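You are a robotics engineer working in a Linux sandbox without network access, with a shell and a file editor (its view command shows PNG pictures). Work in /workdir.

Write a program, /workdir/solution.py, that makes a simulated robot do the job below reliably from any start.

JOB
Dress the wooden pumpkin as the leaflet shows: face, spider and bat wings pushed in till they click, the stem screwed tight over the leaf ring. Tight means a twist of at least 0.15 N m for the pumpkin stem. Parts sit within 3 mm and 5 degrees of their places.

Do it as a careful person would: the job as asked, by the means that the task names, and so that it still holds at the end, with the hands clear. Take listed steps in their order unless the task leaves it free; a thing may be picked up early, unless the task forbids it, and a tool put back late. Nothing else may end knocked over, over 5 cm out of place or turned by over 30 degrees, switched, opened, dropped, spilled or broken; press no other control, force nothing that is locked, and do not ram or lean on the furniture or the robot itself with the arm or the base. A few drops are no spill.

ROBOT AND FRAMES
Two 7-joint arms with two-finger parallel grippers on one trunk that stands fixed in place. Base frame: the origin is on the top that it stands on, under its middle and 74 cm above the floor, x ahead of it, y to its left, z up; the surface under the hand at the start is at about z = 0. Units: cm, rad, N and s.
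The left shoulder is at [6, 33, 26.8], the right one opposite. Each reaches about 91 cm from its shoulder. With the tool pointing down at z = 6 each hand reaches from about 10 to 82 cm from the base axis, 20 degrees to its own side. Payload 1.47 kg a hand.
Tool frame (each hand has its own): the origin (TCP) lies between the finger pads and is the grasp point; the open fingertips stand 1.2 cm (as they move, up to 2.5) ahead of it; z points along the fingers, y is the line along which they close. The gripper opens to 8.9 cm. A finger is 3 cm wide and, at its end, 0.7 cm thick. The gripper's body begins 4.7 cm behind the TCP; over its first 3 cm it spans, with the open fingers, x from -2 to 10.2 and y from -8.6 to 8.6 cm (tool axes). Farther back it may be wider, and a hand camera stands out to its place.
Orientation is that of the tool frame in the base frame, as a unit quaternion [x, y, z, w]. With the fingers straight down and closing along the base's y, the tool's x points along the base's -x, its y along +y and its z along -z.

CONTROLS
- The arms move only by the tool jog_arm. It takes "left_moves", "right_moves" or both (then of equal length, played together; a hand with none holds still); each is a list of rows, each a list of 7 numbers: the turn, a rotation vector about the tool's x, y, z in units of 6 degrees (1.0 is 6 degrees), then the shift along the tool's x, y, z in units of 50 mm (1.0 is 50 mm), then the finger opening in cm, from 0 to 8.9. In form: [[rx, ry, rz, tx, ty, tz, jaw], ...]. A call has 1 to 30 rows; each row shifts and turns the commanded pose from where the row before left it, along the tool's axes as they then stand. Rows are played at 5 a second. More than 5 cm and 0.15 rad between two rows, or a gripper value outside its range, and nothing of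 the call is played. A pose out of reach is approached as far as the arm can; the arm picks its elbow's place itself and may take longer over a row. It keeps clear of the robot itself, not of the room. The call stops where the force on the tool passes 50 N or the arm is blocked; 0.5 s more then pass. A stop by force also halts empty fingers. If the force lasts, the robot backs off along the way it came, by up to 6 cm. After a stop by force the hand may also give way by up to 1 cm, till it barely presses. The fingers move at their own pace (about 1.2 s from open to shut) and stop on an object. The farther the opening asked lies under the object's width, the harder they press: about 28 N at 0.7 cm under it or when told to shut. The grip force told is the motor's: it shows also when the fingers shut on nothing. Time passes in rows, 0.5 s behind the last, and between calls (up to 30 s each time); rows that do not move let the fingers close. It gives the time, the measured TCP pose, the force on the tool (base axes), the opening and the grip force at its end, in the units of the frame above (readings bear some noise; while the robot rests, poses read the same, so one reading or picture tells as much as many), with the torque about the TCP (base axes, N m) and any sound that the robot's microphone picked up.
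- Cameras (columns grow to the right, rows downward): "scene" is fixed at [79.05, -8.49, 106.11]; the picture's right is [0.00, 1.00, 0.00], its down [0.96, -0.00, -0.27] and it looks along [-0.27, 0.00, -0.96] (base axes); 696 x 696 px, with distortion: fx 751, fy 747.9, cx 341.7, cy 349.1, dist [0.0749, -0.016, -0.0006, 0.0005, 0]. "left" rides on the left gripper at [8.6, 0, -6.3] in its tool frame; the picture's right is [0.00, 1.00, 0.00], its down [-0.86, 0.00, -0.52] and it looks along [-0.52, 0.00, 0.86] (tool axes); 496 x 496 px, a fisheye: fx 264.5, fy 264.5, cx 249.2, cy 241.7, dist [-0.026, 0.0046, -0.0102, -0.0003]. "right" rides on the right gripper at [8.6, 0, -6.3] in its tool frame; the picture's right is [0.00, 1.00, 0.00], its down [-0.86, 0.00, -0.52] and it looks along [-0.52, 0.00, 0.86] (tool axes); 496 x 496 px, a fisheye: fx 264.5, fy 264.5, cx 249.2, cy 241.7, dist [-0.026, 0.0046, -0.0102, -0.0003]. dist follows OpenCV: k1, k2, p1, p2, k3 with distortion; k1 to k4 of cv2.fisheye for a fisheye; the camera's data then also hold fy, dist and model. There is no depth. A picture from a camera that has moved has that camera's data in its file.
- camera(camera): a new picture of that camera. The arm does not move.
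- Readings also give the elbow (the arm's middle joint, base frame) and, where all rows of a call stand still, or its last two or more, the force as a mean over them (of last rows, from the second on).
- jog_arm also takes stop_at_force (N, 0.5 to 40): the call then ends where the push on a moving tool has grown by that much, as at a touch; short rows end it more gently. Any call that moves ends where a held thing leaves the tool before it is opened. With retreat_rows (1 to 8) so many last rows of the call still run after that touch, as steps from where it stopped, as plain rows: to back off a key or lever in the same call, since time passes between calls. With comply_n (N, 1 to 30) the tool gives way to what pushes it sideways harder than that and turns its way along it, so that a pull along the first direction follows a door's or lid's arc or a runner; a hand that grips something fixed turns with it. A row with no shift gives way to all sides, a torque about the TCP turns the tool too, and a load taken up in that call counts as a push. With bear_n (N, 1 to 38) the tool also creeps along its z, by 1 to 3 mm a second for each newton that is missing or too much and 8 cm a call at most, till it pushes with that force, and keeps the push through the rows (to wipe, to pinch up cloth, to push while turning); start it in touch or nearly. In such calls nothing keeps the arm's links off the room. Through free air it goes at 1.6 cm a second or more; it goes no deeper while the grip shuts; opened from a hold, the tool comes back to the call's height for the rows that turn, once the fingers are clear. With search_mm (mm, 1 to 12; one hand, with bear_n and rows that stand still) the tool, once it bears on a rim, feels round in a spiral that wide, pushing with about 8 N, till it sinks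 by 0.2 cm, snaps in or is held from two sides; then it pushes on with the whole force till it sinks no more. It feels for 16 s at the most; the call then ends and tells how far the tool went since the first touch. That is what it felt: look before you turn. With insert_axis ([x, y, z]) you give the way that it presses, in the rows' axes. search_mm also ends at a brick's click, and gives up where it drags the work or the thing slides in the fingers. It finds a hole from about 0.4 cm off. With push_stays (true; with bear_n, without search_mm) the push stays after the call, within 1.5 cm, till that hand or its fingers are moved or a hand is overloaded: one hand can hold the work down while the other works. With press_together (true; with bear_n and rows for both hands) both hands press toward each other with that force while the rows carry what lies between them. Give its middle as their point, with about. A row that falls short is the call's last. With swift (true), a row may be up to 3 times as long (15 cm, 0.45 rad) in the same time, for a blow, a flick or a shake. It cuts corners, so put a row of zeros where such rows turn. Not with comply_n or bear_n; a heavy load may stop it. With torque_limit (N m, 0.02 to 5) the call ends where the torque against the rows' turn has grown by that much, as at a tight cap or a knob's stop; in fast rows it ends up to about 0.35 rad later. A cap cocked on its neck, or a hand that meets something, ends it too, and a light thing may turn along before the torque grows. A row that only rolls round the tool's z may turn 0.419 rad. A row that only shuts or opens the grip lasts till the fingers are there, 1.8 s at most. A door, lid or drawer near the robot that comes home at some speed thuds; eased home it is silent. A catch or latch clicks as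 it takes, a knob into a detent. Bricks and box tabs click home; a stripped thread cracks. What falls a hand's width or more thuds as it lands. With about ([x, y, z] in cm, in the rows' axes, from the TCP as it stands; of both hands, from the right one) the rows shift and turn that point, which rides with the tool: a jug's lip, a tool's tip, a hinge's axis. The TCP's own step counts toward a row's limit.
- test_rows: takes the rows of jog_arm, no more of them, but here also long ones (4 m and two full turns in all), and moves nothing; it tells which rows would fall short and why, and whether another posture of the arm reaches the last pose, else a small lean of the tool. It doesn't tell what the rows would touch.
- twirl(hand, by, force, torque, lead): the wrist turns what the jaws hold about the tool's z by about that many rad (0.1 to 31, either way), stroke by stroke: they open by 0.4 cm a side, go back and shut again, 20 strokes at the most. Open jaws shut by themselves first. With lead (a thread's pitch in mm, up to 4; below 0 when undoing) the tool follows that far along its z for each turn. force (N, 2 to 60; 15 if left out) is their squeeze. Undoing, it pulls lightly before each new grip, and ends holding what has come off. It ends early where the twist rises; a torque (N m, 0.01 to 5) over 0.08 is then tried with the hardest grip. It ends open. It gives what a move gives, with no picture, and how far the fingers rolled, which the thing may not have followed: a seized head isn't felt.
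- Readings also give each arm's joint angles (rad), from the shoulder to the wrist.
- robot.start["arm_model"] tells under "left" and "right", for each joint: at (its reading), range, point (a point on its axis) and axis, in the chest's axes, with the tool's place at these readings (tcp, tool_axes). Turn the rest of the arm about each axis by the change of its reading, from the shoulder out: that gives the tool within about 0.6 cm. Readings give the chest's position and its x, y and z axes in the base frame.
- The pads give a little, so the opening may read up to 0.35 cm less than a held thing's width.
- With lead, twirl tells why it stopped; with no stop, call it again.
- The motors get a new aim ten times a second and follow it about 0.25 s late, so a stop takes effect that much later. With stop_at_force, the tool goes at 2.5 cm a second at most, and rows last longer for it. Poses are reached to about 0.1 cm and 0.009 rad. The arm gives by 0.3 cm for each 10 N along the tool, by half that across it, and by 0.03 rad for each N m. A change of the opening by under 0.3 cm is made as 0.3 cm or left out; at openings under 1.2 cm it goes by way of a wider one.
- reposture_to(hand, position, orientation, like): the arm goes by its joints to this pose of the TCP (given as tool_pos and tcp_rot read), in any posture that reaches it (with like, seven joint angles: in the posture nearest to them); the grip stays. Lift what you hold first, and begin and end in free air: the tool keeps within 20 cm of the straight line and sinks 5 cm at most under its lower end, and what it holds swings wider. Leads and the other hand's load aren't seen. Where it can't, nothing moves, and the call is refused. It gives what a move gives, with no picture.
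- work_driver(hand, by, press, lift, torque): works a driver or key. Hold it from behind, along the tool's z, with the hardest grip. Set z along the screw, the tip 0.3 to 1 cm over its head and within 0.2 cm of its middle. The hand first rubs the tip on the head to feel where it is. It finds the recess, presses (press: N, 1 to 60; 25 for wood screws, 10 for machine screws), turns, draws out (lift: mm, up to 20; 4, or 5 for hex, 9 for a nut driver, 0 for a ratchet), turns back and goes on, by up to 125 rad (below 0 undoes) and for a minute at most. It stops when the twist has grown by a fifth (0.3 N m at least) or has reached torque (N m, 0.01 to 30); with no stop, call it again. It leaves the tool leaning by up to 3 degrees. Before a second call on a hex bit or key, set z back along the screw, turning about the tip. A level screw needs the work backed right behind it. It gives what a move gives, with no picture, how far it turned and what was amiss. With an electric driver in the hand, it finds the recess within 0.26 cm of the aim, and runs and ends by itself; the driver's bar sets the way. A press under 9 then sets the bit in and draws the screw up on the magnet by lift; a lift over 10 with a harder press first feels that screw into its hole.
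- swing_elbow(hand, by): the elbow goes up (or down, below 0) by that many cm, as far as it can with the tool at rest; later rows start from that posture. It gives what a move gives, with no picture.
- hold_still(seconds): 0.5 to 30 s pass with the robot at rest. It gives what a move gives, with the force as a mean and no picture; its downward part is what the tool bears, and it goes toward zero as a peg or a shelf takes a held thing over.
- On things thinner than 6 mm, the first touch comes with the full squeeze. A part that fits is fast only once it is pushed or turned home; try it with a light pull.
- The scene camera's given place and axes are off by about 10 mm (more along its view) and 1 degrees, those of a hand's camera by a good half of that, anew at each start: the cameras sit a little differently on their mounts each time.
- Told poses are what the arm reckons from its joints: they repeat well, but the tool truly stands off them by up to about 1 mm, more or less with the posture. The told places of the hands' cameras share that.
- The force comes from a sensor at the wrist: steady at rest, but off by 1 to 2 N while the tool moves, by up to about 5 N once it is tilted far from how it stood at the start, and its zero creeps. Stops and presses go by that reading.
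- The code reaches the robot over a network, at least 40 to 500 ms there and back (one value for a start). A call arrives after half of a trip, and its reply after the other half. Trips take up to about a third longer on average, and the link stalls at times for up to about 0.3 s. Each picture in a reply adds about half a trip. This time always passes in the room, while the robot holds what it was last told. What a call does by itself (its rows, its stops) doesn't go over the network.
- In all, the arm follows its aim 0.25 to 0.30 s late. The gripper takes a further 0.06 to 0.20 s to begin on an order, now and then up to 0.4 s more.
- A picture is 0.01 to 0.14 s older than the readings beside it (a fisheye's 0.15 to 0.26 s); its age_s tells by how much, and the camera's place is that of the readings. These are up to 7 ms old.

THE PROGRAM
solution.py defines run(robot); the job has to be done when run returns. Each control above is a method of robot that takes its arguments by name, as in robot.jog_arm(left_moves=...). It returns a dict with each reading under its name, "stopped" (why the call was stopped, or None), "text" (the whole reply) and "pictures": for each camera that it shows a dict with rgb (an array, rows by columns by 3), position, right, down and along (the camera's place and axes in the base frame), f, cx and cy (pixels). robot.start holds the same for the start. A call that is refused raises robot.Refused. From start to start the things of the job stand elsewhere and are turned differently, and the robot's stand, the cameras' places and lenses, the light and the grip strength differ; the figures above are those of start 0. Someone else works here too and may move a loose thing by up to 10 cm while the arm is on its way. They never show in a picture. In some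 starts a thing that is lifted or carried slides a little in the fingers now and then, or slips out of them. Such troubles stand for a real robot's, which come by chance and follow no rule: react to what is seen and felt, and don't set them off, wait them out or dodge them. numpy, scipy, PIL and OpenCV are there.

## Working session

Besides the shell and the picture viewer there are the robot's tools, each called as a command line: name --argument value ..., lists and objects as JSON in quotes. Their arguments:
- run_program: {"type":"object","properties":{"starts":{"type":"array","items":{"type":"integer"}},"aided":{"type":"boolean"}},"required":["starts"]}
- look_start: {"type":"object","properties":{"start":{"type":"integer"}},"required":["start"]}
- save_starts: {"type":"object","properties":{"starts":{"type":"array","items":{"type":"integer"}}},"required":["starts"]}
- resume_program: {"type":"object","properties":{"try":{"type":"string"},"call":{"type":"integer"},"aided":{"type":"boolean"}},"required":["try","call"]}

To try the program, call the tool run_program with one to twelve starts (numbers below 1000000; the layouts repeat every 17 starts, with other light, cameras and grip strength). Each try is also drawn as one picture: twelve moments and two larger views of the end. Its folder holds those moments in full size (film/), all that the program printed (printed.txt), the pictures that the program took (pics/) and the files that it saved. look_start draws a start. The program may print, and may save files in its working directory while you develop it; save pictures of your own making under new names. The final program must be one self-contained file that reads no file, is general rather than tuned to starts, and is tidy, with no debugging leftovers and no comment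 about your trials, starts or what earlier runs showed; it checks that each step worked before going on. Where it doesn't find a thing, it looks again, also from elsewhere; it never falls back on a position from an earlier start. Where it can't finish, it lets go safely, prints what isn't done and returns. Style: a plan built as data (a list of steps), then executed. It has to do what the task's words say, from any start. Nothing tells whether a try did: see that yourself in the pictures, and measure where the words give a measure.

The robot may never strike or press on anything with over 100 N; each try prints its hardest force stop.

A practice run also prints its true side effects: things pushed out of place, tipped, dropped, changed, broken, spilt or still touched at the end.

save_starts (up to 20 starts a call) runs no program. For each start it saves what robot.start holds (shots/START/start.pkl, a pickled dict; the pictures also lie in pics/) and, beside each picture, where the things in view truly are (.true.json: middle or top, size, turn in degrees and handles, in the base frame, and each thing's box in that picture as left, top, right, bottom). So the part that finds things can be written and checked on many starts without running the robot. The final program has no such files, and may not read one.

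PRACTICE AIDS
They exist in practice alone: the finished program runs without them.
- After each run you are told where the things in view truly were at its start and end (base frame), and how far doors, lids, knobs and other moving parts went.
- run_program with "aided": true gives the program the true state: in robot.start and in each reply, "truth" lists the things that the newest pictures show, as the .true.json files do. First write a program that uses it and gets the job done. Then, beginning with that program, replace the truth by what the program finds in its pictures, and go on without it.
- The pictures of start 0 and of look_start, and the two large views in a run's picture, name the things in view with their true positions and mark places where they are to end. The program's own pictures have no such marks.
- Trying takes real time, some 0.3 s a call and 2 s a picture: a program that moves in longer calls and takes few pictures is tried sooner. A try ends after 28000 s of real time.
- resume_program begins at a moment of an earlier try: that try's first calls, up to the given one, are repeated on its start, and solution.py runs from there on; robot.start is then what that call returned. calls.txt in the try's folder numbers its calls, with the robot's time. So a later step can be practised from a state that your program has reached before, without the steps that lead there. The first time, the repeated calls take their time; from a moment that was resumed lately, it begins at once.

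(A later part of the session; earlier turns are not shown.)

```bash
cd /workdir/dev; cat m35_find.py
```

```text
# ---------------------------------------------------------------- finding things

CELL = 0.4
TABLE = box(np.arange(156) * CELL + 12, np.arange(360) * CELL - 72, [0]).reshape(156, 360, 3)
ON_TABLE = (0.5, 0.5, 0.05, 0.003, 0.003, 0.05)


def charts(views, points, covers):
    """For each view: the colours that it shows at a grid of points over the table, and which of them it shows."""
    for view in views:
        seen = view.shows(points[1::3, 1::3], covers).repeat(3, 0).repeat(3, 1)
        yield view.colour_at(view.pixels(points)), ndimage.binary_erosion(seen, iterations=2)


def spots(views, materials, points, size, covers, least):
    """Points of a grid where the views agree on a blot of the materials; the plainest first."""
    votes, voters = 0.0, 0.7
    for colours, seen in charts(views, points, covers):
        votes += seen * np.max([likeness(material, colours) for material in materials], axis=0)
        voters += seen
    inner, outer = (ndimage.gaussian_filter((votes / voters) ** 2, k * size / CELL) for k in (1, 3.5))
    blots = inner - 2 * outer
    peaks = (blots == ndimage.maximum_filter(blots, int(4 * size / CELL) + 1)) & (blots > least)
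    return points[peaks][np.argsort(-blots[peaks])]


def beside_boards(points, boards):
    """How far points lie beside the boards, seen from above."""
    flat = points * (1, 1, 0) + BOARD_TOP / 2 * Z
    return np.min([np.full(flat.shape[:-1], 9.0)] + [SHAPES["board"].distance(apply(inv(T), flat)) for T in boards], 0)


def find_bulky(kind, guesses, views, covers):
    """The pose of a large thing, if it is near one of the guesses."""
    shape, tried = SHAPES[kind], []
    for guess in guesses:
        patches = [Patch(view, apply(guess, shape.middle), shape.radius + 8, covers, 60) for view in views]
        match, T = seek(shape, guess, patches, 3.0, 0.16, 5)
        if match > 0.2 * sum(patch.area(shape, T) for patch in patches) + 100:
            fit = fit_outline(shape, T, views, ON_TABLE, covers=covers, reaches=(20, 12, 6, 3, 2))
            tried.append((fit.support * fit.length, fit.pose))
    return max(tried, key=first)[1] if tried else None


def find_leaflet(views):
    return find_bulky("leaflet", [upright(20, 0, np.pi / 2)], views, ())


def find_bin(views, covers):
    places = spots(views, [TEAL], TABLE + 6 * Z, 6.0, covers, 0.01)[:2]
    return find_bulky("bin", [upright(*place[:2], yaw) for place in places for yaw in (0, np.pi / 2)], views, covers)


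def find_boards(views, covers):
    """The poses of the boards on which the parts are kept."""
    edges, voters = 0.0, 1.0
    for colours, seen in charts(views, TABLE + 2.1 * Z, covers):
        along, across = np.gradient(np.log(colours + 0.1).mean(2))
        edges += seen * (along + 1j * across) ** 2 / (along ** 2 + across ** 2 + 0.05 ** 2)
        voters += seen
    shape = SHAPES["board top"]
    points, along = (a[np.abs(shape.edges[1][:, 2]) < 0.5] @ (1, 1j, 0) for a in shape.edges[:2])
    reach = int(shape.radius / CELL) + 2
    yaws, agreement = np.radians(np.arange(0, 180, 2)), []
    for spun in np.exp(1j * yaws):
        rim = np.zeros((2 * reach + 1, 2 * reach + 1), complex)
        cells = np.round(points * spun / CELL)
        rim[reach + cells.real.astype(int), reach + cells.imag.astype(int)] = -np.conj(along * spun) ** 2
        agreement.append(signal.fftconvolve(edges / voters, rim / np.abs(rim).sum(), "same").real)
    best, boards = np.max(agreement, axis=0), []
    for _ in range(2):
        i, j = np.unravel_index(best.argmax(), best.shape)
        guess = upright(*TABLE[i, j, :2], yaws[np.argmax([a[i, j] for a in agreement])])
        fit = fit_outline(shape, guess, views, ON_TABLE, covers=covers, reaches=(4, 3, 2))
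        if best[i, j] > 0.45 and fit.support > 0.6:
            boards.append(upright(*fit.pose[:2, 3], yaw_of(fit.pose)))
        best[np.linalg.norm(TABLE - TABLE[i, j], axis=2) < 19] = 0
    return boards


def fit_pumpkin(guess, views, covers, doubt=0.5, reaches=(10, 6, 3, 2)):
    """Fit the pumpkin by its holes and its stud."""
    spread = (doubt, doubt, 0.06, 0.01, 0.01, doubt / 5)
    return fit_outline(SHAPES["pumpkin"], guess, views, spread, covers=covers, skip=(ORANGE,), reaches=reaches,
                       centre=(0, 0, 0))


def holes_seen(poses, views, covers):
    """For each pose of the pumpkin, how well the views show holes where it has them."""
    seats = np.array([seat for seat, _ in HOLES.values()])
    dots = carry(poses[:, None] @ seats, np.vstack([lathe([(0.4, 0)], 6), lathe([(1.4, 0)], 6)]))
    normals, total = (poses[:, None] @ seats)[..., :3, 2], 0.0
    for view in views:
        colours = view.colour_at(view.pixels(dots))
        hole = likeness(HOLE, colours[:, :, :6]).mean(2) ** 0.5 * likeness(ORANGE, colours[:, :, 6:]).mean(2) ** 2
        facing = ramp((unit(view.eye - dots.mean(2)) * normals).sum(2), 0.2, 0.5)
        total += ((hole - 0.2) * facing * view.shows(dots.mean(2), covers)).sum(1)
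    return total


def find_pumpkin(views, covers):
    shape = SHAPES["pumpkin"]
    for place in spots(views, [ORANGE], TABLE + 7 * Z, 4.0, covers, 0.1)[:3]:
        patches = [Patch(view, place, 13, covers, 44) for view in views]
        x, y = seek(shape, upright(*place[:2], 0), patches, 1.0, 0.5)[1][:2, 3]
        near = np.array([-0.4, 0, 0.4])
        poses = np.array([upright(*guess) for guess in box(x + near, y + near, np.radians(np.arange(0, 360, 3)))])
        fit = fit_pumpkin(poses[holes_seen(poses, views, covers).argmax()], views, covers)
        if fit.support > 0.4 and fit.length > 100:
            return fit
    return None


Sighting = collections.namedtuple("Sighting", "merit kind pose support")


def lying_poses(kind, place, boards):
    """The ways in which a part may lie or stand with its head at a place: a list of turned poses for each."""
    shape = SHAPES[kind]
    downs = shape.rests
    if kind in ROUND:
        downs = downs[np.unique(downs[:, 2].round(1), return_index=True)[1]]
    if kind not in PEGGED:
        downs = downs[downs[:, 2] < 0.5]
    outside = beside_boards(place, boards)
    levels = [0.0] * bool(outside > -1.0) + [BOARD_TOP] * bool(outside < 0.0)
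    stances = [pose(frame(-down, (0.7, 0.5, 0.3)).T) for down in downs]
    stances = [shift((level - apply(T, shape.corners)[:, 2].min()) * Z) @ T for T in stances for level in levels]
    if kind in PEGGED and outside < -1.0:
        stances.append(shift(BOARD_TOP * Z))
    for T in stances:
        yaws = np.arange(1 if kind in ("eye", "spider") and abs(T[2, 2]) > 0.99 else 16) * np.pi / 8
        yield [upright(*place[:2], yaw) @ shift(-apply(T, shape.head) * (1, 1, 0)) @ T for yaw in yaws]


def refit(kind, guess, views, covers, doubt=0.3):
    """Fit a part that lies near a pose."""
    axes = frame(Z, guess[:3, 2] + 1e-3 * guess[:3, 0])
    rocking = 0.15 if kind == "mouth" and abs(guess[2, 2]) < 0.9 else 0.02
    return fit_outline(SHAPES[kind], guess, views, (doubt, doubt, 0.08, rocking, 0.03, doubt), axes, covers)


def spider_turn(T, views, covers):
    """Turn a spider about its peg until its legs and eyes are where the views show them: the agreement and the pose."""
    dots, paint = spider_paint()
    turned = np.array([np.roll(paint, k, axis=1) for k in range(paint.shape[1])])
    points, normals = apply(T, dots), unit(dots - np.minimum(dots[..., 2:], 0.8) * Z) @ T[:3, :3].T
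    agreement, total = np.zeros(len(turned)), 1e-9
    for view in views:
        weight = ramp((unit(view.eye - points) * normals).sum(2), 0.3, 0.6) * view.shows(points, covers) + 1e-9
        a, b = (v - (v * weight).sum((-2, -1), keepdims=True) / weight.sum()
                for v in (turned, view.colour_at(view.pixels(points))[..., 2]))
        share = weight.sum() / np.linalg.norm(view.eye - T[:3, 3]) ** 2
        agreement += share * (weight * a * b).sum((1, 2)) / np.sqrt((weight * a * a).sum((1, 2)) * (weight * b * b).sum() + 1e-9)
        total += share
    return agreement.max() / total, T @ spin(Z * 2 * np.pi * agreement.argmax() / len(turned))


def identify(place, kinds, views, covers, boards):
    """Which of some kinds of part lies at a place, and how; the likeliest first."""
    views = [view for view in views if view.shows(place + np.eye(3), covers).any()]
    views = sorted(views, key=lambda view: np.linalg.norm(view.eye - place))[:5]
    radius = max(SHAPES[kind].radius for kind in kinds) + 1.0
    patches = [Patch(view, place, radius, covers, 34) for view in views]
    rough = []
    for kind in kinds if views else ():
        shape = SHAPES[kind]
        for poses in lying_poses(kind, place, boards):
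            best = max(poses, key=lambda T: sum(patch.match(shape, T) for patch in patches))
            match, centred = seek(shape, best, patches, 0.4, 0.0, 2)
            if match < -0.5 * len(patches):
                continue
            moved = centred @ inv(best)
            matches = np.array([sum(patch.match(shape, moved @ T) for patch in patches) for T in poses])
            peaks = np.flatnonzero(matches == ndimage.maximum_filter1d(matches, 5, mode="wrap"))
            rough += [(matches[i], kind, moved @ poses[i]) for i in peaks]
    sightings = []
    for _, kind, guess in sorted(rough, key=first, reverse=True)[:8]:
        shape = SHAPES[kind]
        fit = refit(kind, seek(shape, guess, patches, 0.2, 0.2, 2)[1], views, covers)
        match = sum(patch.match(shape, fit.pose) for patch in patches) / len(patches)
        agreement, T = spider_turn(fit.pose, views, covers) if kind == "spider" else (0.5, fit.pose)
        sightings.append(Sighting(max(match, 0.0) * ramp(fit.support, 0.35, 1.0) * (0.25 + 1.5 * agreement), kind, T, fit.support + 100*round(agreement*100)*(kind=="spider")))
    return sorted(sightings, key=first, reverse=True)


def find_parts(wanted, views, covers, boards):
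    """A sighting, or None, for each of the wanted kinds."""
    points = TABLE + (0.9 + BOARD_TOP * (beside_boards(TABLE, boards) < 0))[..., None] * Z
    options = []
    for materials in {PARTS[kind] for kind in wanted}:
        kinds = [kind for kind in wanted if PARTS[kind] == materials]
        places = spots(views, materials, points, 0.9, covers, 0.04)
        places = places[(places[:, 0] > 16) & (np.abs(places[:, 1]) < 60)]
        dbg('spots',materials,len(places))
        for place in places[:len(kinds) + 5]:
            seen = identify(place, set(kinds), views, [*covers, *[(SHAPES["board"], T) for T in boards]], boards)
            options.append([next((each for each in seen if each.kind == kind), None) for kind in wanted])
    merits = np.array([[each.merit if each else 0.0 for each in row] for row in options]).reshape(-1, len(wanted))
    result = [None] * len(wanted)
    for row, column in zip(*linear_sum_assignment(merits, maximize=True)):
        if merits[row, column] > 0.1:
            result[column] = options[row][column]
    dbg('merits',merits)
    return result
```

```bash
cd /workdir/dev; cat m40_arm.py m50_rig.py
```

```text
# ---------------------------------------------------------------- arms and hands

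WIDE = 8.8
PAD = 1.5


def fingertip(opening):
    """How far the fingertips stand ahead of the TCP."""
    return np.sqrt(5.5 ** 2 - (opening / 2 - 0.9) ** 2) - 3.08


@functools.lru_cache(maxsize=None)
def gripper_in_steps(millimetres):
    h, tip = millimetres / 20, fingertip(millimetres / 10)
    out = min(h + 5.1, 8.7)
    finger = [np.vstack([box((0.16 - x, x - 0.16), y, (end,)), box((-x, x), y, (end - 0.16, tip - 3.9))])
              for x, y, end in ((PAD, (h + 0.2, h + 0.7), tip), (PAD - 0.05, (h, h + 0.25), tip - 0.12))]
    finger.append(box((-0.78, 0.78), (h + 0.2, h + 1.35), (tip - 4.3, tip - 1.15)))
    knuckle = np.vstack([box((-1.55, 1.55), (h, h + 1.9), (tip - 3.6,)), box((-1.4, 1.4), (0.5, 4.0), (-7.0,)),
                         box((-0.8, 0.8), (out,), (-3.5 - 0.4 * h, -7.2)), box((-0.8, 0.8), (5.0,), (-8.6,))])
    body = [np.vstack([box((-2.2, 2.2), (-4.5, 4.5), (-4.6,)), box((-2.2, 2.2), (-5.1, 5.1), (-5.5, -11.0)),
                       lathe([(4.0, -12.0), (4.0, -18.0)], 8)]),
            box((-5.6, -2.5), (-1.7, 1.7), (-11.6, -7.9)),
            apply(MOUNT, box((-1.7, 1.7), (-1.7, 1.7), (-2.9, -1.0))),
            np.vstack([box((3.5,), (-0.6, 0.6), (-12.6, -11.2)), box((9.0,), (-0.6, 0.6), (-9.6, -8.4))])]
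    half = [(DARK, piece) for piece in finger] + [(UNKNOWN, knuckle)]
    return Shape(half + [(material, piece * (1, -1, 1)) for material, piece in half] + [(UNKNOWN, p) for p in body], 0.2)


def gripper(opening):
    return gripper_in_steps(int(round(10 * max(opening, 0.0))))


def hand_balls(opening):
    """Balls (x, y, z, radius) that cover a hand, in its tool frame."""
    h, tip = opening / 2, fingertip(opening)
    half = [(x, h + 0.55, tip - back, 1.15) for x in (-0.85, 0.85) for back in (0.6, 1.9, 3.2)]
    half += [(0, h + 1.6, tip - 5.2, 1.9), (0, min(h + 3.3, 6.8), -5.2 - 0.25 * h, 2.2),
             (0, 3.0, -6.8, 3.0), (0, 0.8, -6.8, 3.0), (0, 1.7, -11.0, 4.1)]
    middle = [(0, 0, -15.5, 5.0), (-4.0, 0, -9.8, 2.8), (9.4, 0, -7.6, 2.6), (6.3, 0, -10.3, 1.8)]
    return np.vstack([half, np.array(half) * (1, -1, 1, 1), middle])


class Arm:
    """Kinematics and bulk of one arm. All methods work on batches of postures."""

    # Balls round the links of the upright arm: link, x and z from the shoulder, radius.
    BULK = [(1, 0, 0, 9), (1, 0, 9, 7.5), (1, 0, 17, 6), (2, 2, 24, 7), (2, 5.3, 29.3, 9), (3, 0, 35, 8),
            (3, -2.5, 42, 6), (3, -2.5, 48, 5.5), (4, -2.5, 53, 6.5), (4, -2.5, 58, 8), (4, -2.5, 63.5, 8.5),
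            (5, -9, 64, 6), (5, -10.1, 68.5, 5)]
    SEEDS = [(0, 0.2, swivel, 1.8, roll, bend, 0) for swivel in (0, -0.8, 0.8)
             for roll, bend in ((0, 1.0), (-1.5, 1.2), (1.5, 1.2), (0, -0.8))]

    def __init__(self, model, chest):
        self.at = np.array(model["at"])
        self.low, self.high = np.array(model["range"]).T
        self.low[3] = 0.45
        self.points = apply(chest, model["point"])
        self.axes = unit(np.array(model["axis"]) @ chest[:3, :3].T)
        self.tool = chest @ pose(frame(model["tool_axes"][2], model["tool_axes"][0]), model["tcp"])
        self.skew = np.cross(np.eye(3), self.axes[:, None, :])
        self.shoulder = self.points[0]
        straight = self.links(np.zeros(7))[0]
        self.owners = [link for link, *_ in self.BULK]
        self.centres = np.array([apply(inv(straight[k]), self.shoulder + (x, 0, z)) for k, x, z, _ in self.BULK])
        self.radii = np.array([radius for *_, radius in self.BULK], float)

    def links(self, q):
        """How each link is displaced from the model's posture."""
        d = (np.atleast_2d(q) - self.at)[:, :, None, None]
        R = np.eye(3) + np.sin(d) * self.skew + (1 - np.cos(d)) * (self.skew @ self.skew)
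        A = np.zeros(R.shape[:2] + (4, 4))
        A[..., :3, :3] = R
        A[..., :3, 3] = self.points - np.einsum("njab,jb->nja", R, self.points)
        A[..., 3, 3] = 1
        for j in range(1, 7):
            A[:, j] = A[:, j - 1] @ A[:, j]
        return A

    def forward(self, q):
        return self.links(q)[:, 6] @ self.tool

    def balls(self, q, hand):
        """Centres and radii of the links' balls followed by the given ones of the hand."""
        A = self.links(q)[:, self.owners + [6] * len(hand)]
        centres = np.vstack([self.centres, apply(self.tool, hand[:, :3])])
        return np.einsum("njab,jb->nja", A[..., :3, :3], centres) + A[..., :3, 3], np.r_[self.radii, hand[:, 3]]

    def strain(self, q):
        """How awkward postures are, and the slope of that."""
        squeeze = np.maximum(0, 0.6 - (self.high - q)) - np.maximum(0, 0.6 - (q - self.low))
        ease = np.array([0.05, 0.2, 0.5, 0, 0.05, 0, 0])
        flipped = np.minimum(q - 0.3, 0) * np.eye(7)[5]
        return (4 * squeeze ** 2 + ease * q ** 2 + flipped ** 2).sum(-1), 8 * squeeze + 2 * ease * q + 2 * flipped

    def solve(self, goals, q, rounds, relax=0.0, wrapping=False):
        """Postures near q that reach the goals, and whether they do."""
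        for _ in range(rounds):
            A = self.links(q)
            T = A[:, 6] @ self.tool
            axes = np.einsum("njab,jb->nja", A[..., :3, :3], self.axes)
            points = np.einsum("njab,jb->nja", A[..., :3, :3], self.points) + A[..., :3, 3]
            Jt = np.concatenate([np.cross(axes, T[:, None, :3, 3] - points) / 30, axes], 2)
            J = Jt.transpose(0, 2, 1)
            miss = np.c_[(goals[..., :3, 3] - T[:, :3, 3]) / 30,
                         turn_vector(goals[..., :3, :3] @ T[:, :3, :3].transpose(0, 2, 1))]
            drift = -relax * self.strain(q)[1][..., None]
            step = (drift + Jt @ np.linalg.solve(J @ Jt + 1e-3 * np.eye(6), miss[..., None] - J @ drift))[..., 0]
            q = q + step * np.minimum(1, 0.6 / np.maximum(np.abs(step).max(1, keepdims=True), 1e-9))
            if wrapping:
                q = np.c_[np.clip(q, self.low + 0.1, self.high - 0.1)[:, :6], wrap(q[:, 6])]
            else:
                q = np.clip(q, self.low + 0.1, self.high - 0.1)
        return q, np.linalg.norm(miss, axis=1) < 3e-3

    def reach(self, goals, near):
        """Many postures for each of the goals: the goal's number and the posture."""
        seeds = np.tile(np.vstack([self.SEEDS, near]), (len(goals), 1, 1))
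        wrists = goals[:, :3, 3] - 24 * goals[:, :3, 2] - self.shoulder
        seeds[:, :-1, 0] = np.arctan2(wrists[:, 1:2], wrists[:, :1]) * np.sign(self.axes[0, 2]) - seeds[:, :-1, 2]
        which = np.repeat(np.arange(len(goals)), seeds.shape[1])
        q = self.solve(goals[which], seeds.reshape(-1, 7), 8, wrapping=True)[0]
        q = self.solve(goals[which], q, 10, relax=0.15)[0]
        q, good = self.solve(goals[which], q, 5)
        return which[good], q[good]
# ---------------------------------------------------------------- the robot in its room

PICTURE_AGE = 0.35


class Setback(Exception):
    """A step did not work out; it may be tried again."""


class Thing:
    """Something on the table. While held or fitted, its pose is relative to its carrier."""

    def __init__(self, kind, shape, place):
        self.kind, self.shape, self.pose = kind, shape, place
        self.carrier = None


class Rig:
    """Moves the robot, keeping it clear of the things that it knows of."""

    def __init__(self, robot):
        self.robot = robot
        self.reading = robot.start
        chest = pose(np.array(robot.start["chest axes"]).T, robot.start["chest position"])
        self.arms = {hand: Arm(robot.start["arm_model"][hand], chest) for hand in HANDS}
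        self.jaw = dict.fromkeys(HANDS, WIDE)
        self.mount = dict.fromkeys(HANDS, MOUNT)
        self.sightings = {hand: [] for hand in HANDS}
        self.things = []
        self.settled = True
        self.random = np.random.default_rng(0)
        posts = [(0, 0, 6.0, 120)] + [(*arm.shoulder[:2], 7.0, 18) for arm in self.arms.values()]
        self.stand = Shape([(UNKNOWN, lathe([(r, 0), (r, top)], 8) + (x, y, 0)) for x, y, r, top in posts], 2)

    # -- readings

    def call(self, name, **arguments):
        self.reading = getattr(self.robot, name)(**arguments)
        self.settled = False
        return self.reading

    def told_tool(self, hand):
        R = Rotation.from_quat(self.reading[f"{hand}_tcp_rot"]).as_matrix()
        return pose(R, self.reading[f"{hand}_tool_pos"])

    def tool(self, hand):
        """The tool's pose, with the readings' offset from the hand camera's place taken out."""
        T = self.told_tool(hand)
        if not self.sightings[hand]:
            return T
        told, seen = np.array(self.sightings[hand][-20:]).transpose(1, 0, 2, 3)
        if np.allclose(T[:3, :3], told[-1, :3, :3], atol=0.003) and gap(T, told[-1])[0] < 0.025:
            return seen[-1]
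        lean = turn_vector(seen[:, :3, :3] @ told[:, :3, :3].transpose(0, 2, 1)).mean(0)
        return pose(turn(lean) @ T[:3, :3], T[:3, 3] + (seen - told)[:, :3, 3].mean(0))

    def joints(self, hand):
        return np.array(self.reading[f"{hand}_joint angles"])

    def opening(self, hand):
        return self.reading[f"{hand}_grip_width"]

    def force(self, hand):
        return np.array(self.reading.get(f"{hand}_mean force", self.reading[f"{hand}_contact_force"]))

    def picture(self, hand):
        if not self.settled:
            time.sleep(PICTURE_AGE)
            self.settled = True
        view = View(self.robot.camera(camera=hand)["pictures"][hand], self.mount[hand])
        self.sightings[hand].append((self.told_tool(hand), view.tool))
        view.covers = [(gripper(self.opening(each)), self.tool(each)) for each in HANDS]
        return view

    # -- what is where

    def place_of(self, thing):
        if thing.carrier is None:
            return thing.pose
        return (self.tool(thing.carrier) if thing.carrier in HANDS else self.place_of(thing.carrier)) @ thing.pose

    def pass_to(self, thing, carrier):
        place = self.place_of(thing)
        thing.carrier, thing.pose = carrier, np.eye(4)
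        thing.pose = inv(self.place_of(thing)) @ place

    def load(self, hand):
        return next((thing for thing in self.things if thing.carrier == hand), None)

    def solids(self, *but):
        return [(thing.shape, self.place_of(thing)) for thing in self.things if thing not in but]

    def bulk(self, hand, opening=None):
        balls = hand_balls(self.opening(hand) if opening is None else opening)
        load = self.load(hand)
        if load is None:
            return balls
        cells = np.unique(np.round(load.shape.skin / 1.2), axis=0) * 1.2
        return np.vstack([balls, np.c_[apply(load.pose, cells), np.full(len(cells), 0.6)]])

    def hand_room(self, hand, tools):
        """How far a hand and its load would stay from the things, at each of the tool poses."""
        balls = self.bulk(hand)
        return room_round(self.solids(self.load(hand)), carry(tools, balls[:, :3]), balls[:, 3]).min(-1)

    def room(self, hand, q, balls, partner=None):
        """How far an arm in the postures q stays from the things, from itself and from the other arm."""
        centres, radii = self.arms[hand].balls(q, balls)
        solids = [*self.solids(self.load(hand)), (self.stand, np.eye(4))]
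        room = room_round(solids, centres[:, 2:], radii[2:]).min(1)
        partner = self.joints(other(hand)) if partner is None else partner
        theirs, sizes = self.arms[other(hand)].balls(partner, self.bulk(other(hand)))
        apart = cdist(centres.reshape(-1, 3), theirs[0]) - sizes
        room = np.minimum(room, (apart.min(1).reshape(len(centres), -1) - radii).min(1))
        inner, outer = slice(0, 8), slice(len(Arm.BULK) - 2, None)
        own = np.linalg.norm(centres[:, inner, None] - centres[:, None, outer], axis=3)
        return np.minimum(room, (own - radii[inner, None] - radii[outer] + 2.5).min((1, 2)))

    # -- planning

    def postures(self, hand, paths, partner=None):
        """For each list of tool poses: the cost and the best posture from which the arm can follow it."""
        arm, now = self.arms[hand], self.joints(hand)
        paths = np.array(paths)
        costs, best = np.full(len(paths), np.inf), np.zeros((len(paths), 7))
        which, starts = arm.reach(paths[:, 0], now)
        if not len(which):
            return costs, best
        q, worst = starts, np.zeros(len(which))
        for k in range(paths.shape[1]):
            q, good = arm.solve(paths[which, k], q, 6 if k else 1)
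            room = self.room(hand, q, np.zeros((0, 4)), partner)
            worst = np.maximum(worst, np.where(good & (room > 0.5), arm.strain(q)[0] + 0.2 * (3 - room), np.inf))
        worst += 0.08 * np.abs(starts - now).max(1)
        for i in np.argsort(-worst):
            costs[which[i]], best[which[i]] = worst[i], starts[i]
        return costs, best

    def route(self, hand, goal, shunned):
        """Postures that lead to the goal through free air."""
        arm, start, balls = self.arms[hand], self.joints(hand), self.bulk(hand)
        ends = np.array([start, goal])
        tools, tight = arm.forward(ends), self.room(hand, ends, balls)
        nodes = [ends]
        for up, back, aside in ((0, 5, 0), (6, 0, 0), (4, 10, 0), (14, 0, 0), (8, 5, 10), (22, 0, 5), (14, 5, 22)):
            raised = shift((0, aside * side_of(hand), up)) @ tools @ shift(-back * Z)
            nodes.append(arm.solve(raised, ends, 8)[0])
        for end in ends:
            nodes += [[np.r_[0, -0.3, 0, 2.0, 0, 1.4, end[6]]], [np.r_[end[0], -0.2, 0, 1.7, 0, 1.5, end[6]]]]
        mix = self.random.uniform(size=(40, 1))
        nodes.append(mix * start + (1 - mix) * goal + self.random.normal((0, -0.3, 0, -0.2, 0, 0.2, 0), 0.3, (40, 7)))
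        nodes = np.vstack(nodes)
        nodes[2:] = np.clip(nodes[2:], arm.low + 0.12, arm.high - 0.12)
        nodes = np.vstack([ends, nodes[2:][self.room(hand, nodes[2:], balls) > 2.0]])

        def passable(i, j):
            count = int(np.abs(nodes[j] - nodes[i]) @ (60, 60, 45, 55, 25, 27, 11) / 2.0) + 3
            share = np.linspace(0, 1, count)[:, None]
            q = nodes[i] * (1 - share) + nodes[j] * share
            tcp = arm.forward(q)[:, :3, 3]
            if tcp[:, 2].min() < tcp[[0, -1], 2].min() - 3 or tcp[:, 0].max() > max(62, *tcp[[0, -1], 0] + 1):
                return False
            if np.linalg.norm(tcp - tcp[0] * (1 - share) - tcp[-1] * share, axis=1).max() > 15:
                return False
            away = np.linalg.norm(tcp[:, None] - tools[:, :3, 3], axis=2)
            return (self.room(hand, q, balls) > np.minimum(1.5, (tight - 0.25 + 0.15 * away).min(1))).all()

        costs = np.abs(nodes[:, None] - nodes).max(2) + 1.2
        costs[0, 1] = costs[1, 0] = 0 if shunned else costs[0, 1]
        costs *= self.random.uniform(1, 1 + shunned, costs.shape)
        checked = set()
        for _ in range(400):
            before = dijkstra(costs, indices=0, return_predecessors=True)[1]
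            if before[1] < 0:
                break
            path = [1]
            while path[0]:
                path.insert(0, before[path[0]])
            for leg in zip(path, path[1:]):
                if leg not in checked and not passable(*leg):
                    costs[leg] = costs[leg[::-1]] = 0
                    break
                checked.add(leg)
            else:
                return nodes[path[1:]]
        raise Setback(f"the {hand} arm finds no free way")

    # -- moving

    def travel(self, hand, goal):
        """Take an arm to a posture."""
        for attempt in range(4):
            try:
                for q in self.route(hand, goal, attempt):
                    T = self.arms[hand].forward(q)[0]
                    turned = Rotation.from_matrix(T[:3, :3]).as_quat().tolist()
                    if self.call("reposture_to", hand=hand, position=T[:3, 3].tolist(), orientation=turned,
                                 like=q.tolist())["stopped"]:
                        raise Setback(f"the {hand} arm was stopped on its way")
                return
            except self.robot.Refused:
                continue
        raise Setback(f"the {hand} arm refuses every way")

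    def go(self, hand, paths, penalties=0.0):
        """Go to the beginning of the easiest of several tool paths; tells which one that is."""
        if not len(paths):
            raise Setback(f"the {hand} hand has no room")
        costs, postures = self.postures(hand, paths)
        costs = costs + penalties + np.where(self.room(hand, postures, self.bulk(hand)) > 0.2, 0, np.inf)
        best = int(np.argmin(costs))
        if not np.isfinite(costs[best]):
            raise Setback(f"the {hand} arm cannot get there")
        self.travel(hand, postures[best])
        return best

    def jog(self, hand, *steps, pace=2.0, spin_pace=0.12, rest=0, **options):
        """Move a tool through steps, each a pose relative to the one before. pace is in cm a row."""
        rows = []
        for step in steps:
            vector = turn_vector(step)
            count = int(np.ceil(max(np.linalg.norm(step[:3, 3]) / pace, np.linalg.norm(vector) / spin_pace, 1e-6)))
            rows += [[*vector / count / np.radians(6), *turn(-vector * i / count) @ step[:3, 3] / count / 5]
                     for i in range(count)]
        rows = [[*map(float, row), float(self.jaw[hand])] for row in rows + [[0] * 6] * rest]
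        for done in range(0, len(rows), 30):
            if self.call("jog_arm", **{f"{hand}_moves": rows[done:done + 30]}, **options)["stopped"]:
                break
        return self.reading

    def glide(self, hand, *goals, **options):
        """Move a tool in straight lines through poses."""
        poses = [self.tool(hand), *goals]
        return self.jog(hand, *[inv(a) @ b for a, b in zip(poses, goals)], **options)

    def set_jaw(self, hand, opening):
        if opening != self.jaw[hand]:
            self.jaw[hand] = opening
            self.jog(hand, rest=1)
        return self.opening(hand)

    def park(self, hand):
        """Bring a hand out of the way of the other."""
        if np.abs(self.joints(hand) - self.parked(hand)).max() > 0.2:
            self.travel(hand, self.parked(hand))

    def parked(self, hand):
        return np.r_[-0.1, -0.35, 0, 2.15, 0, 1.34, np.clip(self.joints(hand)[6], -2, 2)]
```

```bash
cd /workdir/dev; cat devwrap.py truth.py x9.py e14.py; cat t1.py fake.py
```

```text
import pickle, time, os, traceback
np.set_printoptions(precision=2,suppress=True,linewidth=170)
class Logged:
    def __init__(s,robot):
        s.r=robot; s.log=[]; s.start=dict(robot.start); s.Refused=robot.Refused; s.t0=time.time(); s.n0=0; s.truth=robot.start.get('truth')
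        if 'arm_model' not in s.start: s.start['arm_model']=pickle.load(open('/workdir/shots/0/start.pkl','rb'))['arm_model']
    def __getattr__(s,name):
        def f(**k):
            t=time.time()
            try: r=getattr(s.r,name)(**k)
            except s.Refused as e:
                dbg('REFUSED',name,e); s.log.append(('refused',k,{},0)); raise
            s.log.append((name,k,r,time.time()-t))
            if r.get('truth') and name=='camera': s.truth=r['truth']
            extra=[l for l in r['text'].split('\n') if l and not l.startswith(('left_','right_','chest','clock','taken')) and 'allow a turn' not in l]
            if extra: dbg('   <%s>'%name,' | '.join(extra).replace("; the commanded pose now lies on the row's line, as far along as the tool got",''))
            return r
        return f
    def n(s): return s.n0+sum(l[0]!='refused' for l in s.log)
    def save(s):
        pickle.dump([('start',{},s.start,0)]+s.log,open('log.pkl','wb'))
        print('real %.0f s, in calls %.0f s, pictures %d'%(time.time()-s.t0,sum(l[3] for l in s.log),sum(l[0]=='camera' for l in s.log)))
ROBOT=None
def dbg(*a):
    with open('dbg.txt','a') as f: print('[%d]'%(ROBOT.n() if ROBOT else 0),*[('%.2f'%x if isinstance(x,float) else x) for x in a],file=f)
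def p6(T): return np.r_[T[:3,3],np.degrees(turn_vector(T))]
KIND={'wooden pumpkin':'pumpkin','pumpkin leaf ring':'ring','pumpkin nose':'nose','pumpkin mouth':'mouth','pumpkin eye':'eye','pumpkin stem':'stem','toy spider':'spider','bat wing':'wing'}
def truth_things(truth):
    out=[]
    for t in truth:
        if 'size' not in t: continue
        k=KIND.get(t['name']); c=np.array(t['centre']); s=np.array(t['size']); T=upright(c[0],c[1],np.radians(t['yaw']),c[2])
        if k and t['tilt']<5:
            off={'pumpkin':(0,0,7.1),'ring':(0,0,.45),'stem':(0,0,1.8),'wing':(0,.4,2.7),'spider':(0,0,.15)}.get(k,(0,0,-.1))
            out.append(Thing(k,SHAPES[k],T@shift(-np.array(off))))
        elif 'leaflet' in t['name']:
            out.append(Thing('leaflet',Shape([(PAPER,np.vstack([box((-21,21),(-9.65,9.65),(-13.3,)),box((-21,21),(-1,9.65),(13.3,))]))],1),T))
        else: out.append(Thing('x '+t['name'],Shape([(UNKNOWN,box(*[(-a/2,a/2) for a in s]))],1),T))
    return out
def tr(robot,*names):
    r=robot.camera(camera='scene')
    for t in r['truth']:
        if any(n in t['name'] for n in names): dbg('TRUE',t['name'],t['centre'],t['yaw'],t['tilt'],{k:v for k,v in t.items() if k not in('name','centre','yaw','tilt','size','box','foot_top_z')})
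    return r['truth']
def st(rig,h,label=''):
    r=rig.reading
    dbg(label,h,'t %.1f'%r['clock'],rig.tool(h)[:3,3],'F',rig.force(h),'M',np.array(r[h+'_moment'])*100,'w',r[h+'_grip_width'],r[h+'_grasp_force'],r['stopped'] or '')
import json,glob
def grasp(T,depth,w,roll):
    return T@pose(frame(-Z,heading(roll)),Z*(depth+fingertip(w)))
class Ex:
    def __init__(s,robot,n):
        s.robot=robot; s.rig=Rig(robot); T={}
        for f in glob.glob(f'/workdir/shots/{n}/pics/*.true.json'):
            for t in json.load(open(f)).get('things') or []: T[t['name'],tuple(t['centre'])]=t
        s.rig.things=truth_things(T.values()); s.P=s.get('pumpkin')
    def get(s,k,h='left'): return sorted([t for t in s.rig.things if t.kind==k and t.carrier is None],key=lambda t:-side_of(h)*t.pose[1,3])[0]
    def pump(s,cam,*names):
        s.rig.picture(cam)
        for t in s.robot.truth:
            if any(n in t['name'] for n in ('wooden',)+names): dbg('TRUE',t['name'],t['centre'],t['yaw'],t['tilt'],t['foot_top_z'],{k:v for k,v in t.items() if k not in('name','centre','yaw','tilt','size','box','foot_top_z')})
        for t in truth_things(s.robot.truth):
            if t.kind=='pumpkin': s.P.pose=t.pose
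    def hold(s,h,yaw,z=14.85,w=3.0):
        rig=s.rig;P=s.P; p=P.pose[:3,3]; d=wrap(np.radians(yaw)-yaw_of(P.pose)); rig.set_jaw(h,w)
        paths=[[downward(p+Z*(z+4),a),downward(p+Z*z,a),downward(p+Z*z,a+d/2),downward(p+Z*z,a+d)] for a in side_of(h)*np.radians([0,15,45,90,135,180])-d]
        path=paths[rig.go(h,paths)]
        rig.picture(h); rig.glide(h,path[1]); rig.set_jaw(h,0); st(rig,h,'gripped')
        if abs(d)>.2:
            rig.jog(h,shift(-1.0*Z),rest=2); st(rig,h,'lifted'); s.pump(h)
            rig.jog(h,spin(-d*Z),shift(1.1*Z),spin_pace=.12,pace=.5); st(rig,h,'turned')
        rig.jog(h,rest=6,bear_n=25,push_stays=True); st(rig,h,'pressed')
        s.pump(h)
    def leave(s,h,w=4.0):
        s.rig.set_jaw(h,w); s.rig.jog(h,shift(-5*Z)); s.rig.picture(h); s.rig.park(h)
    def take(s,h,N,depth,w,rolls,up=5):
        rig=s.rig; rig.set_jaw(h,w+1.4)
        Gs=[grasp(N.pose,depth,w,np.radians(r)) for r in rolls]; G=Gs[rig.go(h,[[G@shift(-(up+2)*Z),G] for G in Gs])]; rig.picture(h); rig.glide(h,G); rig.set_jaw(h,0); st(rig,h,'gripped'); rig.pass_to(N,h)
        rig.jog(h,shift(-up*Z)); rig.picture(h)
    def push(s,h,N,seat,off=(0,0),rolls=(0,)):
        rig=s.rig
        Ss=[s.P.pose@SEATS[seat]@spin(Z*np.radians(r))@inv(N.pose) for r in rolls]
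        S=Ss[rig.go(h,[[S@shift(-6*Z),S] for S in Ss])]; rig.picture(h); rig.glide(h,S@shift((*off,-1.9))); rig.picture(h); rig.picture(other(h)); f0=rig.force(h); st(rig,h,'before')
        def rep(): dbg('   ',rig.reading['clock'],p6(inv(S)@rig.tool(h)),(rig.force(h)-f0)@S[:3,:3],'holder',rig.tool(other(h))[:3,3],rig.force(other(h)))
        rig.jog(h,shift(2.0*Z),pace=.15,stop_at_force=6); rep()
        if (inv(S)@rig.tool(h))[2,3]<-1: rig.jog(h,rest=10,bear_n=8,search_mm=4); rep()
        for i in range(8):
            if 'snap' in rig.reading['text']: break
            rig.jog(h,shift(.15*Z),rest=2); rep()
        s.pump(h,N.kind); rig.set_jaw(h,rig.opening(h)+1.2); rig.jog(h,shift(-6*Z)); s.pump(h,N.kind)
        N.carrier=s.P; N.pose=SEATS[seat]
def run(robot):
    global ROBOT
    ROBOT=robot=Logged(robot)
    try: main(robot)
    except Exception: dbg(traceback.format_exc())
    finally: robot.save()
SURVEY=[((52,34,24),0,0,WIDE),((50,24,20),130,-25,WIDE),((48,12,27),20,-10,WIDE),((47,20,20),-70,-25,WIDE)]
def look(rig,hand,point,earlier):
    tools=np.array([downward(point+heading(a)*out+Z*up,a) for a in np.radians(np.arange(0,360,30)) for up in (8,11,15,19) for out in (0,4)])
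    eyes=(tools@MOUNT)[:,:3,3]; to=unit(eyes-point); far=np.linalg.norm(eyes-point,axis=1)
    free=(rig.hand_room(hand,tools)>1.5)&(first_hit([s for s in rig.solids() if s[0].radius>6],point+.3*Z,to)[0]>far)
    pen=0.08*far+sum(3*ramp(to@unit(v.eye-point),0.65,1) for v in earlier)
    best=[i for i in np.argsort(pen) if free[i]][:20]
    rig.go(hand,tools[best,None],pen[best]); return rig.picture(hand)
def run(robot):
    global ROBOT
    ROBOT=robot=Logged(robot); rig=Rig(robot); T={}
    try:
        rig.things=[Thing('unknown',Shape([(UNKNOWN,box((10,28),(-34,34),(0,27))),(UNKNOWN,box((10,80),(-70,70),(0,14.5)))],2),np.eye(4))]
        for h in HANDS: rig.park(h)
        rig.picture('scene')
        for h in HANDS:
            s=side_of(h)
            for (x,y,z),yaw,lean,w in SURVEY:
                rig.go(h,[[downward((x,s*y,z),s*np.radians(yaw))@spin(-Y*np.radians(lean))]])
                rig.picture(h); T.update({(t['name'],tuple(t['centre'])):t for t in robot.truth})
            rig.park(h)
        rig.things=truth_things(T.values())
        for h in HANDS:
            rig.set_jaw(h,4.0)
            for t in T.values():
                if t['name'].split()[-1] in ('nose','mouth','eye','spider') and t['centre'][1]*side_of(h)>0:
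                    V=[]
                    for i in range(2):
                        try: V.append(look(rig,h,np.array(t['centre']),V))
                        except Setback as e: dbg(t['name'],e)
            if h=='left': rig.park(h)
    except Exception: dbg(traceback.format_exc())
    finally: robot.save()
import os; os.environ["OMP_NUM_THREADS"]=os.environ["OPENBLAS_NUM_THREADS"]="1"
import pickle,glob,sys,os,json
for f in sorted(glob.glob('/workdir/dev/m[0-9]*.py'))+['/workdir/dev/truth.py']: exec(compile(open(f).read(),f,'exec'))
from mont import mont
np.set_printoptions(precision=2,suppress=True,linewidth=170)
def dbg(*a): print(*['%.2f'%x if isinstance(x,float) else x for x in a])
def p6(T): return np.r_[T[:3,3],np.degrees(turn_vector(T))]
def log_of(run): return pickle.load(open(glob.glob(f'/workdir/runs/{run}/log.pkl')[0],'rb'))
def load(run,mounts=None):
    out=[];last=None;extra=[]
    for i,(n,k,r,t) in enumerate(log_of(run)):
        if n=='camera':
            c=k['camera']
            if c=='scene': extra=r.get('truth') or []; continue
            v=View(r['pictures'][c],mounts[c] if mounts else MOUNT); v.cam=c; v.truth=(r.get('truth') or [])+extra; extra=[]; v.last=last; v.n=i; v.opening=last[c+'_grip_width']
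            v.covers=[(gripper(last[h+'_grip_width']),v.tool if h==c else toolT(last,h)) for h in HANDS]
            out.append(v)
        elif 'left_tool_pos' in r: last=r
    return out
def cal(s):
    M=pickle.load(open('/workdir/dev/mounts.pkl','rb'))
    return load(sv(s),{h:M[s,h] for h in HANDS})
def all_truth(V): return list({(t['name'],tuple(t['centre'])):t for v in V for t in v.truth}.values())
def sv(s): return '01[89]_start%d'%s
def ortho(v,T,xr,yr,ppc=40,grid=1.0,gamma=0.6):
    xs=np.arange(xr[0],xr[1],1/ppc); ys=np.arange(yr[1],yr[0],-1/ppc)
    P=np.stack([*np.meshgrid(xs,ys),np.zeros((len(ys),len(xs)))],-1)
    u=v.pixels(apply(T,P)).astype(np.float32)
    im=cv2.remap(v.rgb,u[...,0],u[...,1],cv2.INTER_CUBIC)
    im=(255*(im/255.)**gamma).astype(np.uint8); o=im.copy()
    for x in np.arange(np.ceil(xr[0]),xr[1],grid):
        c=int(round((x-xr[0])*ppc)); cv2.line(o,(c,0),(c,9999),(255,0,0) if x==0 else (0,255,255),1)
    for y in np.arange(np.ceil(yr[0]),yr[1],grid):
        c=int(round((yr[1]-y)*ppc)); cv2.line(o,(0,c),(9999,c),(255,0,0) if y==0 else (0,255,255),1)
    return cv2.addWeighted(im,.6,o,.4,0)
def toolT(r,h): return pose(Rotation.from_quat(r[h+'_tcp_rot']).as_matrix(),r[h+'_tool_pos'])
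def show(v,items,size=300,covers=(),skip=(),half=None,centre=None):
    """items: list of (shape,T)"""
    s,T=items[0]; c=v.pixels(apply(T,s.middle if centre is None else centre))
    if half is None: half=1.25*s.radius/np.linalg.norm(apply(T,s.middle)-v.eye)*v.focal[0]
    k=size/2/half; A=np.array([[k,0,size/2-k*c[0]],[0,k,size/2-k*c[1]]])
    im=cv2.warpAffine((255*(v.rgb/255.)**.7).astype(np.uint8),A,(size,size),flags=cv2.INTER_CUBIC)
    for s,T in items:
        l=outline(s,T,v,covers,skip)
        if not len(l.points): continue
        n,px,off,tr=find_edges(l,T,v,3)
        for p,t,o in zip(v.pixels(apply(T,l.points)),tr,off):
            q=np.round(A@[*p,1]).astype(int)
            cv2.rectangle(im,tuple(q),tuple(q+[1,0]),(0,255,0) if t>.5 and abs(o)<1 else (255,0,0),-1)
    return im
def tune(build,p0,cases,steps,rounds=3,**kw):
    """cases: list of [views,T,spread]; fits shape parameters"""
    p=np.array(p0,float)
    for it in range(rounds):
        s=build(p); data=[]
        for c in cases:
            f=fit_outline(s,c[1],c[0],c[2],**kw); c[3:]=[f]
            for v in c[0]:
                l=outline(s,f.pose,v,(),kw.get('skip',()))
                if len(l.points): data.append((c,v,f.pose,l,*find_edges(l,f.pose,v,4 if it<rounds-1 else 2)))
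        S=[build(p+e*st) for e,st in zip(np.eye(len(p)),steps)]
        rows=[];r=[];w=[]; nv=len(data)
        for k,(c,v,T,l,n,px,off,tr) in enumerate(data):
            at=v.pixels(apply(T,l.points)); J=np.zeros((len(at),len(p)+6*len(cases)+3*nv))
            for j,s2 in enumerate(S):
                l2=outline(s2,T,v,(),kw.get('skip',()))
                if not len(l2.points): continue
                a2=v.pixels(apply(T,l2.points)); d,i=cKDTree(np.c_[a2,3*l2.outward]).query(np.c_[at,3*l.outward])
                J[:,j]=((a2[i]-at)*n).sum(1)*(d<4)
            A=pose(None,apply(T,s.middle)); ci=[id(x) for x in cases].index(id(c))
            for j in range(6): J[:,len(p)+6*ci+j]=((v.pixels(apply(nudge(A,1e-3*np.eye(6)[j]*c[2][j])@inv(A)@T,l.points))-at)*n).sum(1)/1e-3
            for j in range(3): J[:,len(p)+6*len(cases)+3*k+j]=((v.pixels(apply(T,l.points)+np.eye(3)[j]*v.slack)-at)*n).sum(1)
            rows.append(J); r.append(off); w.append(tr*l.weight)
        J=np.vstack(rows); r=np.concatenate(r); w0=np.concatenate(w); x=np.zeros(J.shape[1])
        P=np.diag(np.r_[np.full(len(p),0.01),np.ones(len(x)-len(p))])
        for tol in (3,2,1,.7,.7):
            w=w0/(1+((r-J@x)/tol)**2)**2; H=J.T@(J*w[:,None])+P; x=np.linalg.solve(H,J.T@(w*r))
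        p=p+x[:len(p)]*steps
    print('p',p,'\nsd',np.sqrt(np.diag(np.linalg.inv(H)))[:len(p)]*steps,'med %.2f'%np.median(np.abs(r-J@x)),np.percentile([c[3].support for c in cases],[10,50,90]))
    return p
"""kinematic stand-in for dry runs: python fake.py START"""
import sys,os,json,glob
exec(open('/workdir/solution.py').read())
class Fake:
    class Refused(Exception): pass
    def __init__(s,n):
        s.start=pickle.load(open(f'/workdir/shots/{n}/start.pkl','rb'))
        T={}
        for f in glob.glob(f'/workdir/shots/{n}/pics/*.true.json'):
            for t in json.load(open(f)).get('things') or []: T[t['name'],tuple(t['centre'])]=t
        s.start['truth']=list(T.values())
        s.arms=Rig(s).arms; s.q={h:np.array(s.start[h+'_joint angles']) for h in HANDS}; s.w=dict.fromkeys(HANDS,8.8); s.t=0
    def rd(s):
        r={'stopped':None,'text':'','clock':s.t}
        for h in HANDS:
            T=s.arms[h].forward(s.q[h])[0]
            r.update({h+'_tool_pos':T[:3,3],h+'_tcp_rot':Rotation.from_matrix(T[:3,:3]).as_quat(),h+'_joint angles':s.q[h],h+'_grip_width':s.w[h],h+'_contact_force':np.zeros(3),h+'_moment':np.zeros(3),h+'_grasp_force':0})
        return r
    def reposture_to(s,hand,like,**k): s.t+=1.5+np.abs(s.q[hand]-like).max(); s.q[hand]=np.array(like); return s.rd()
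    def hold_still(s,**k): s.t+=1.1; return s.rd()
    def twirl(s,**k): return s.rd()
    def jog_arm(s,**k):
        for h in HANDS:
            T=s.arms[h].forward(s.q[h])[0]
            for r in k.get(h+'_moves',[]):
                T=T@pose(turn(np.radians(6)*np.array(r[:3])),5*np.array(r[3:6])); q,ok=s.arms[h].solve(T,s.q[h][None],8); s.q[h]=q[0]; s.w[h]=r[6] or 1.8; s.t+=.2
                if not ok[0]: dbg('FAKE unreachable')
        s.t+=.7; return s.rd()
    def camera(s,camera):
        p=dict(s.start['pictures'][camera])
        if camera in HANDS:
            T=s.arms[camera].forward(s.q[camera])[0]@MOUNT; p.update(position=T[:3,3],right=T[:3,0],down=T[:3,1],along=T[:3,2])
        return {'pictures':{camera:p},'text':'','truth':s.start['truth']}
if __name__=='__main__':
    os.makedirs('/tmp/fk',exist_ok=True); os.chdir('/tmp/fk'); open('dbg.txt','w')
    run(Fake(int(sys.argv[1]))); print(open('dbg.txt').read()[-int(sys.argv[2]) if sys.argv[2:] else -1500:])
```

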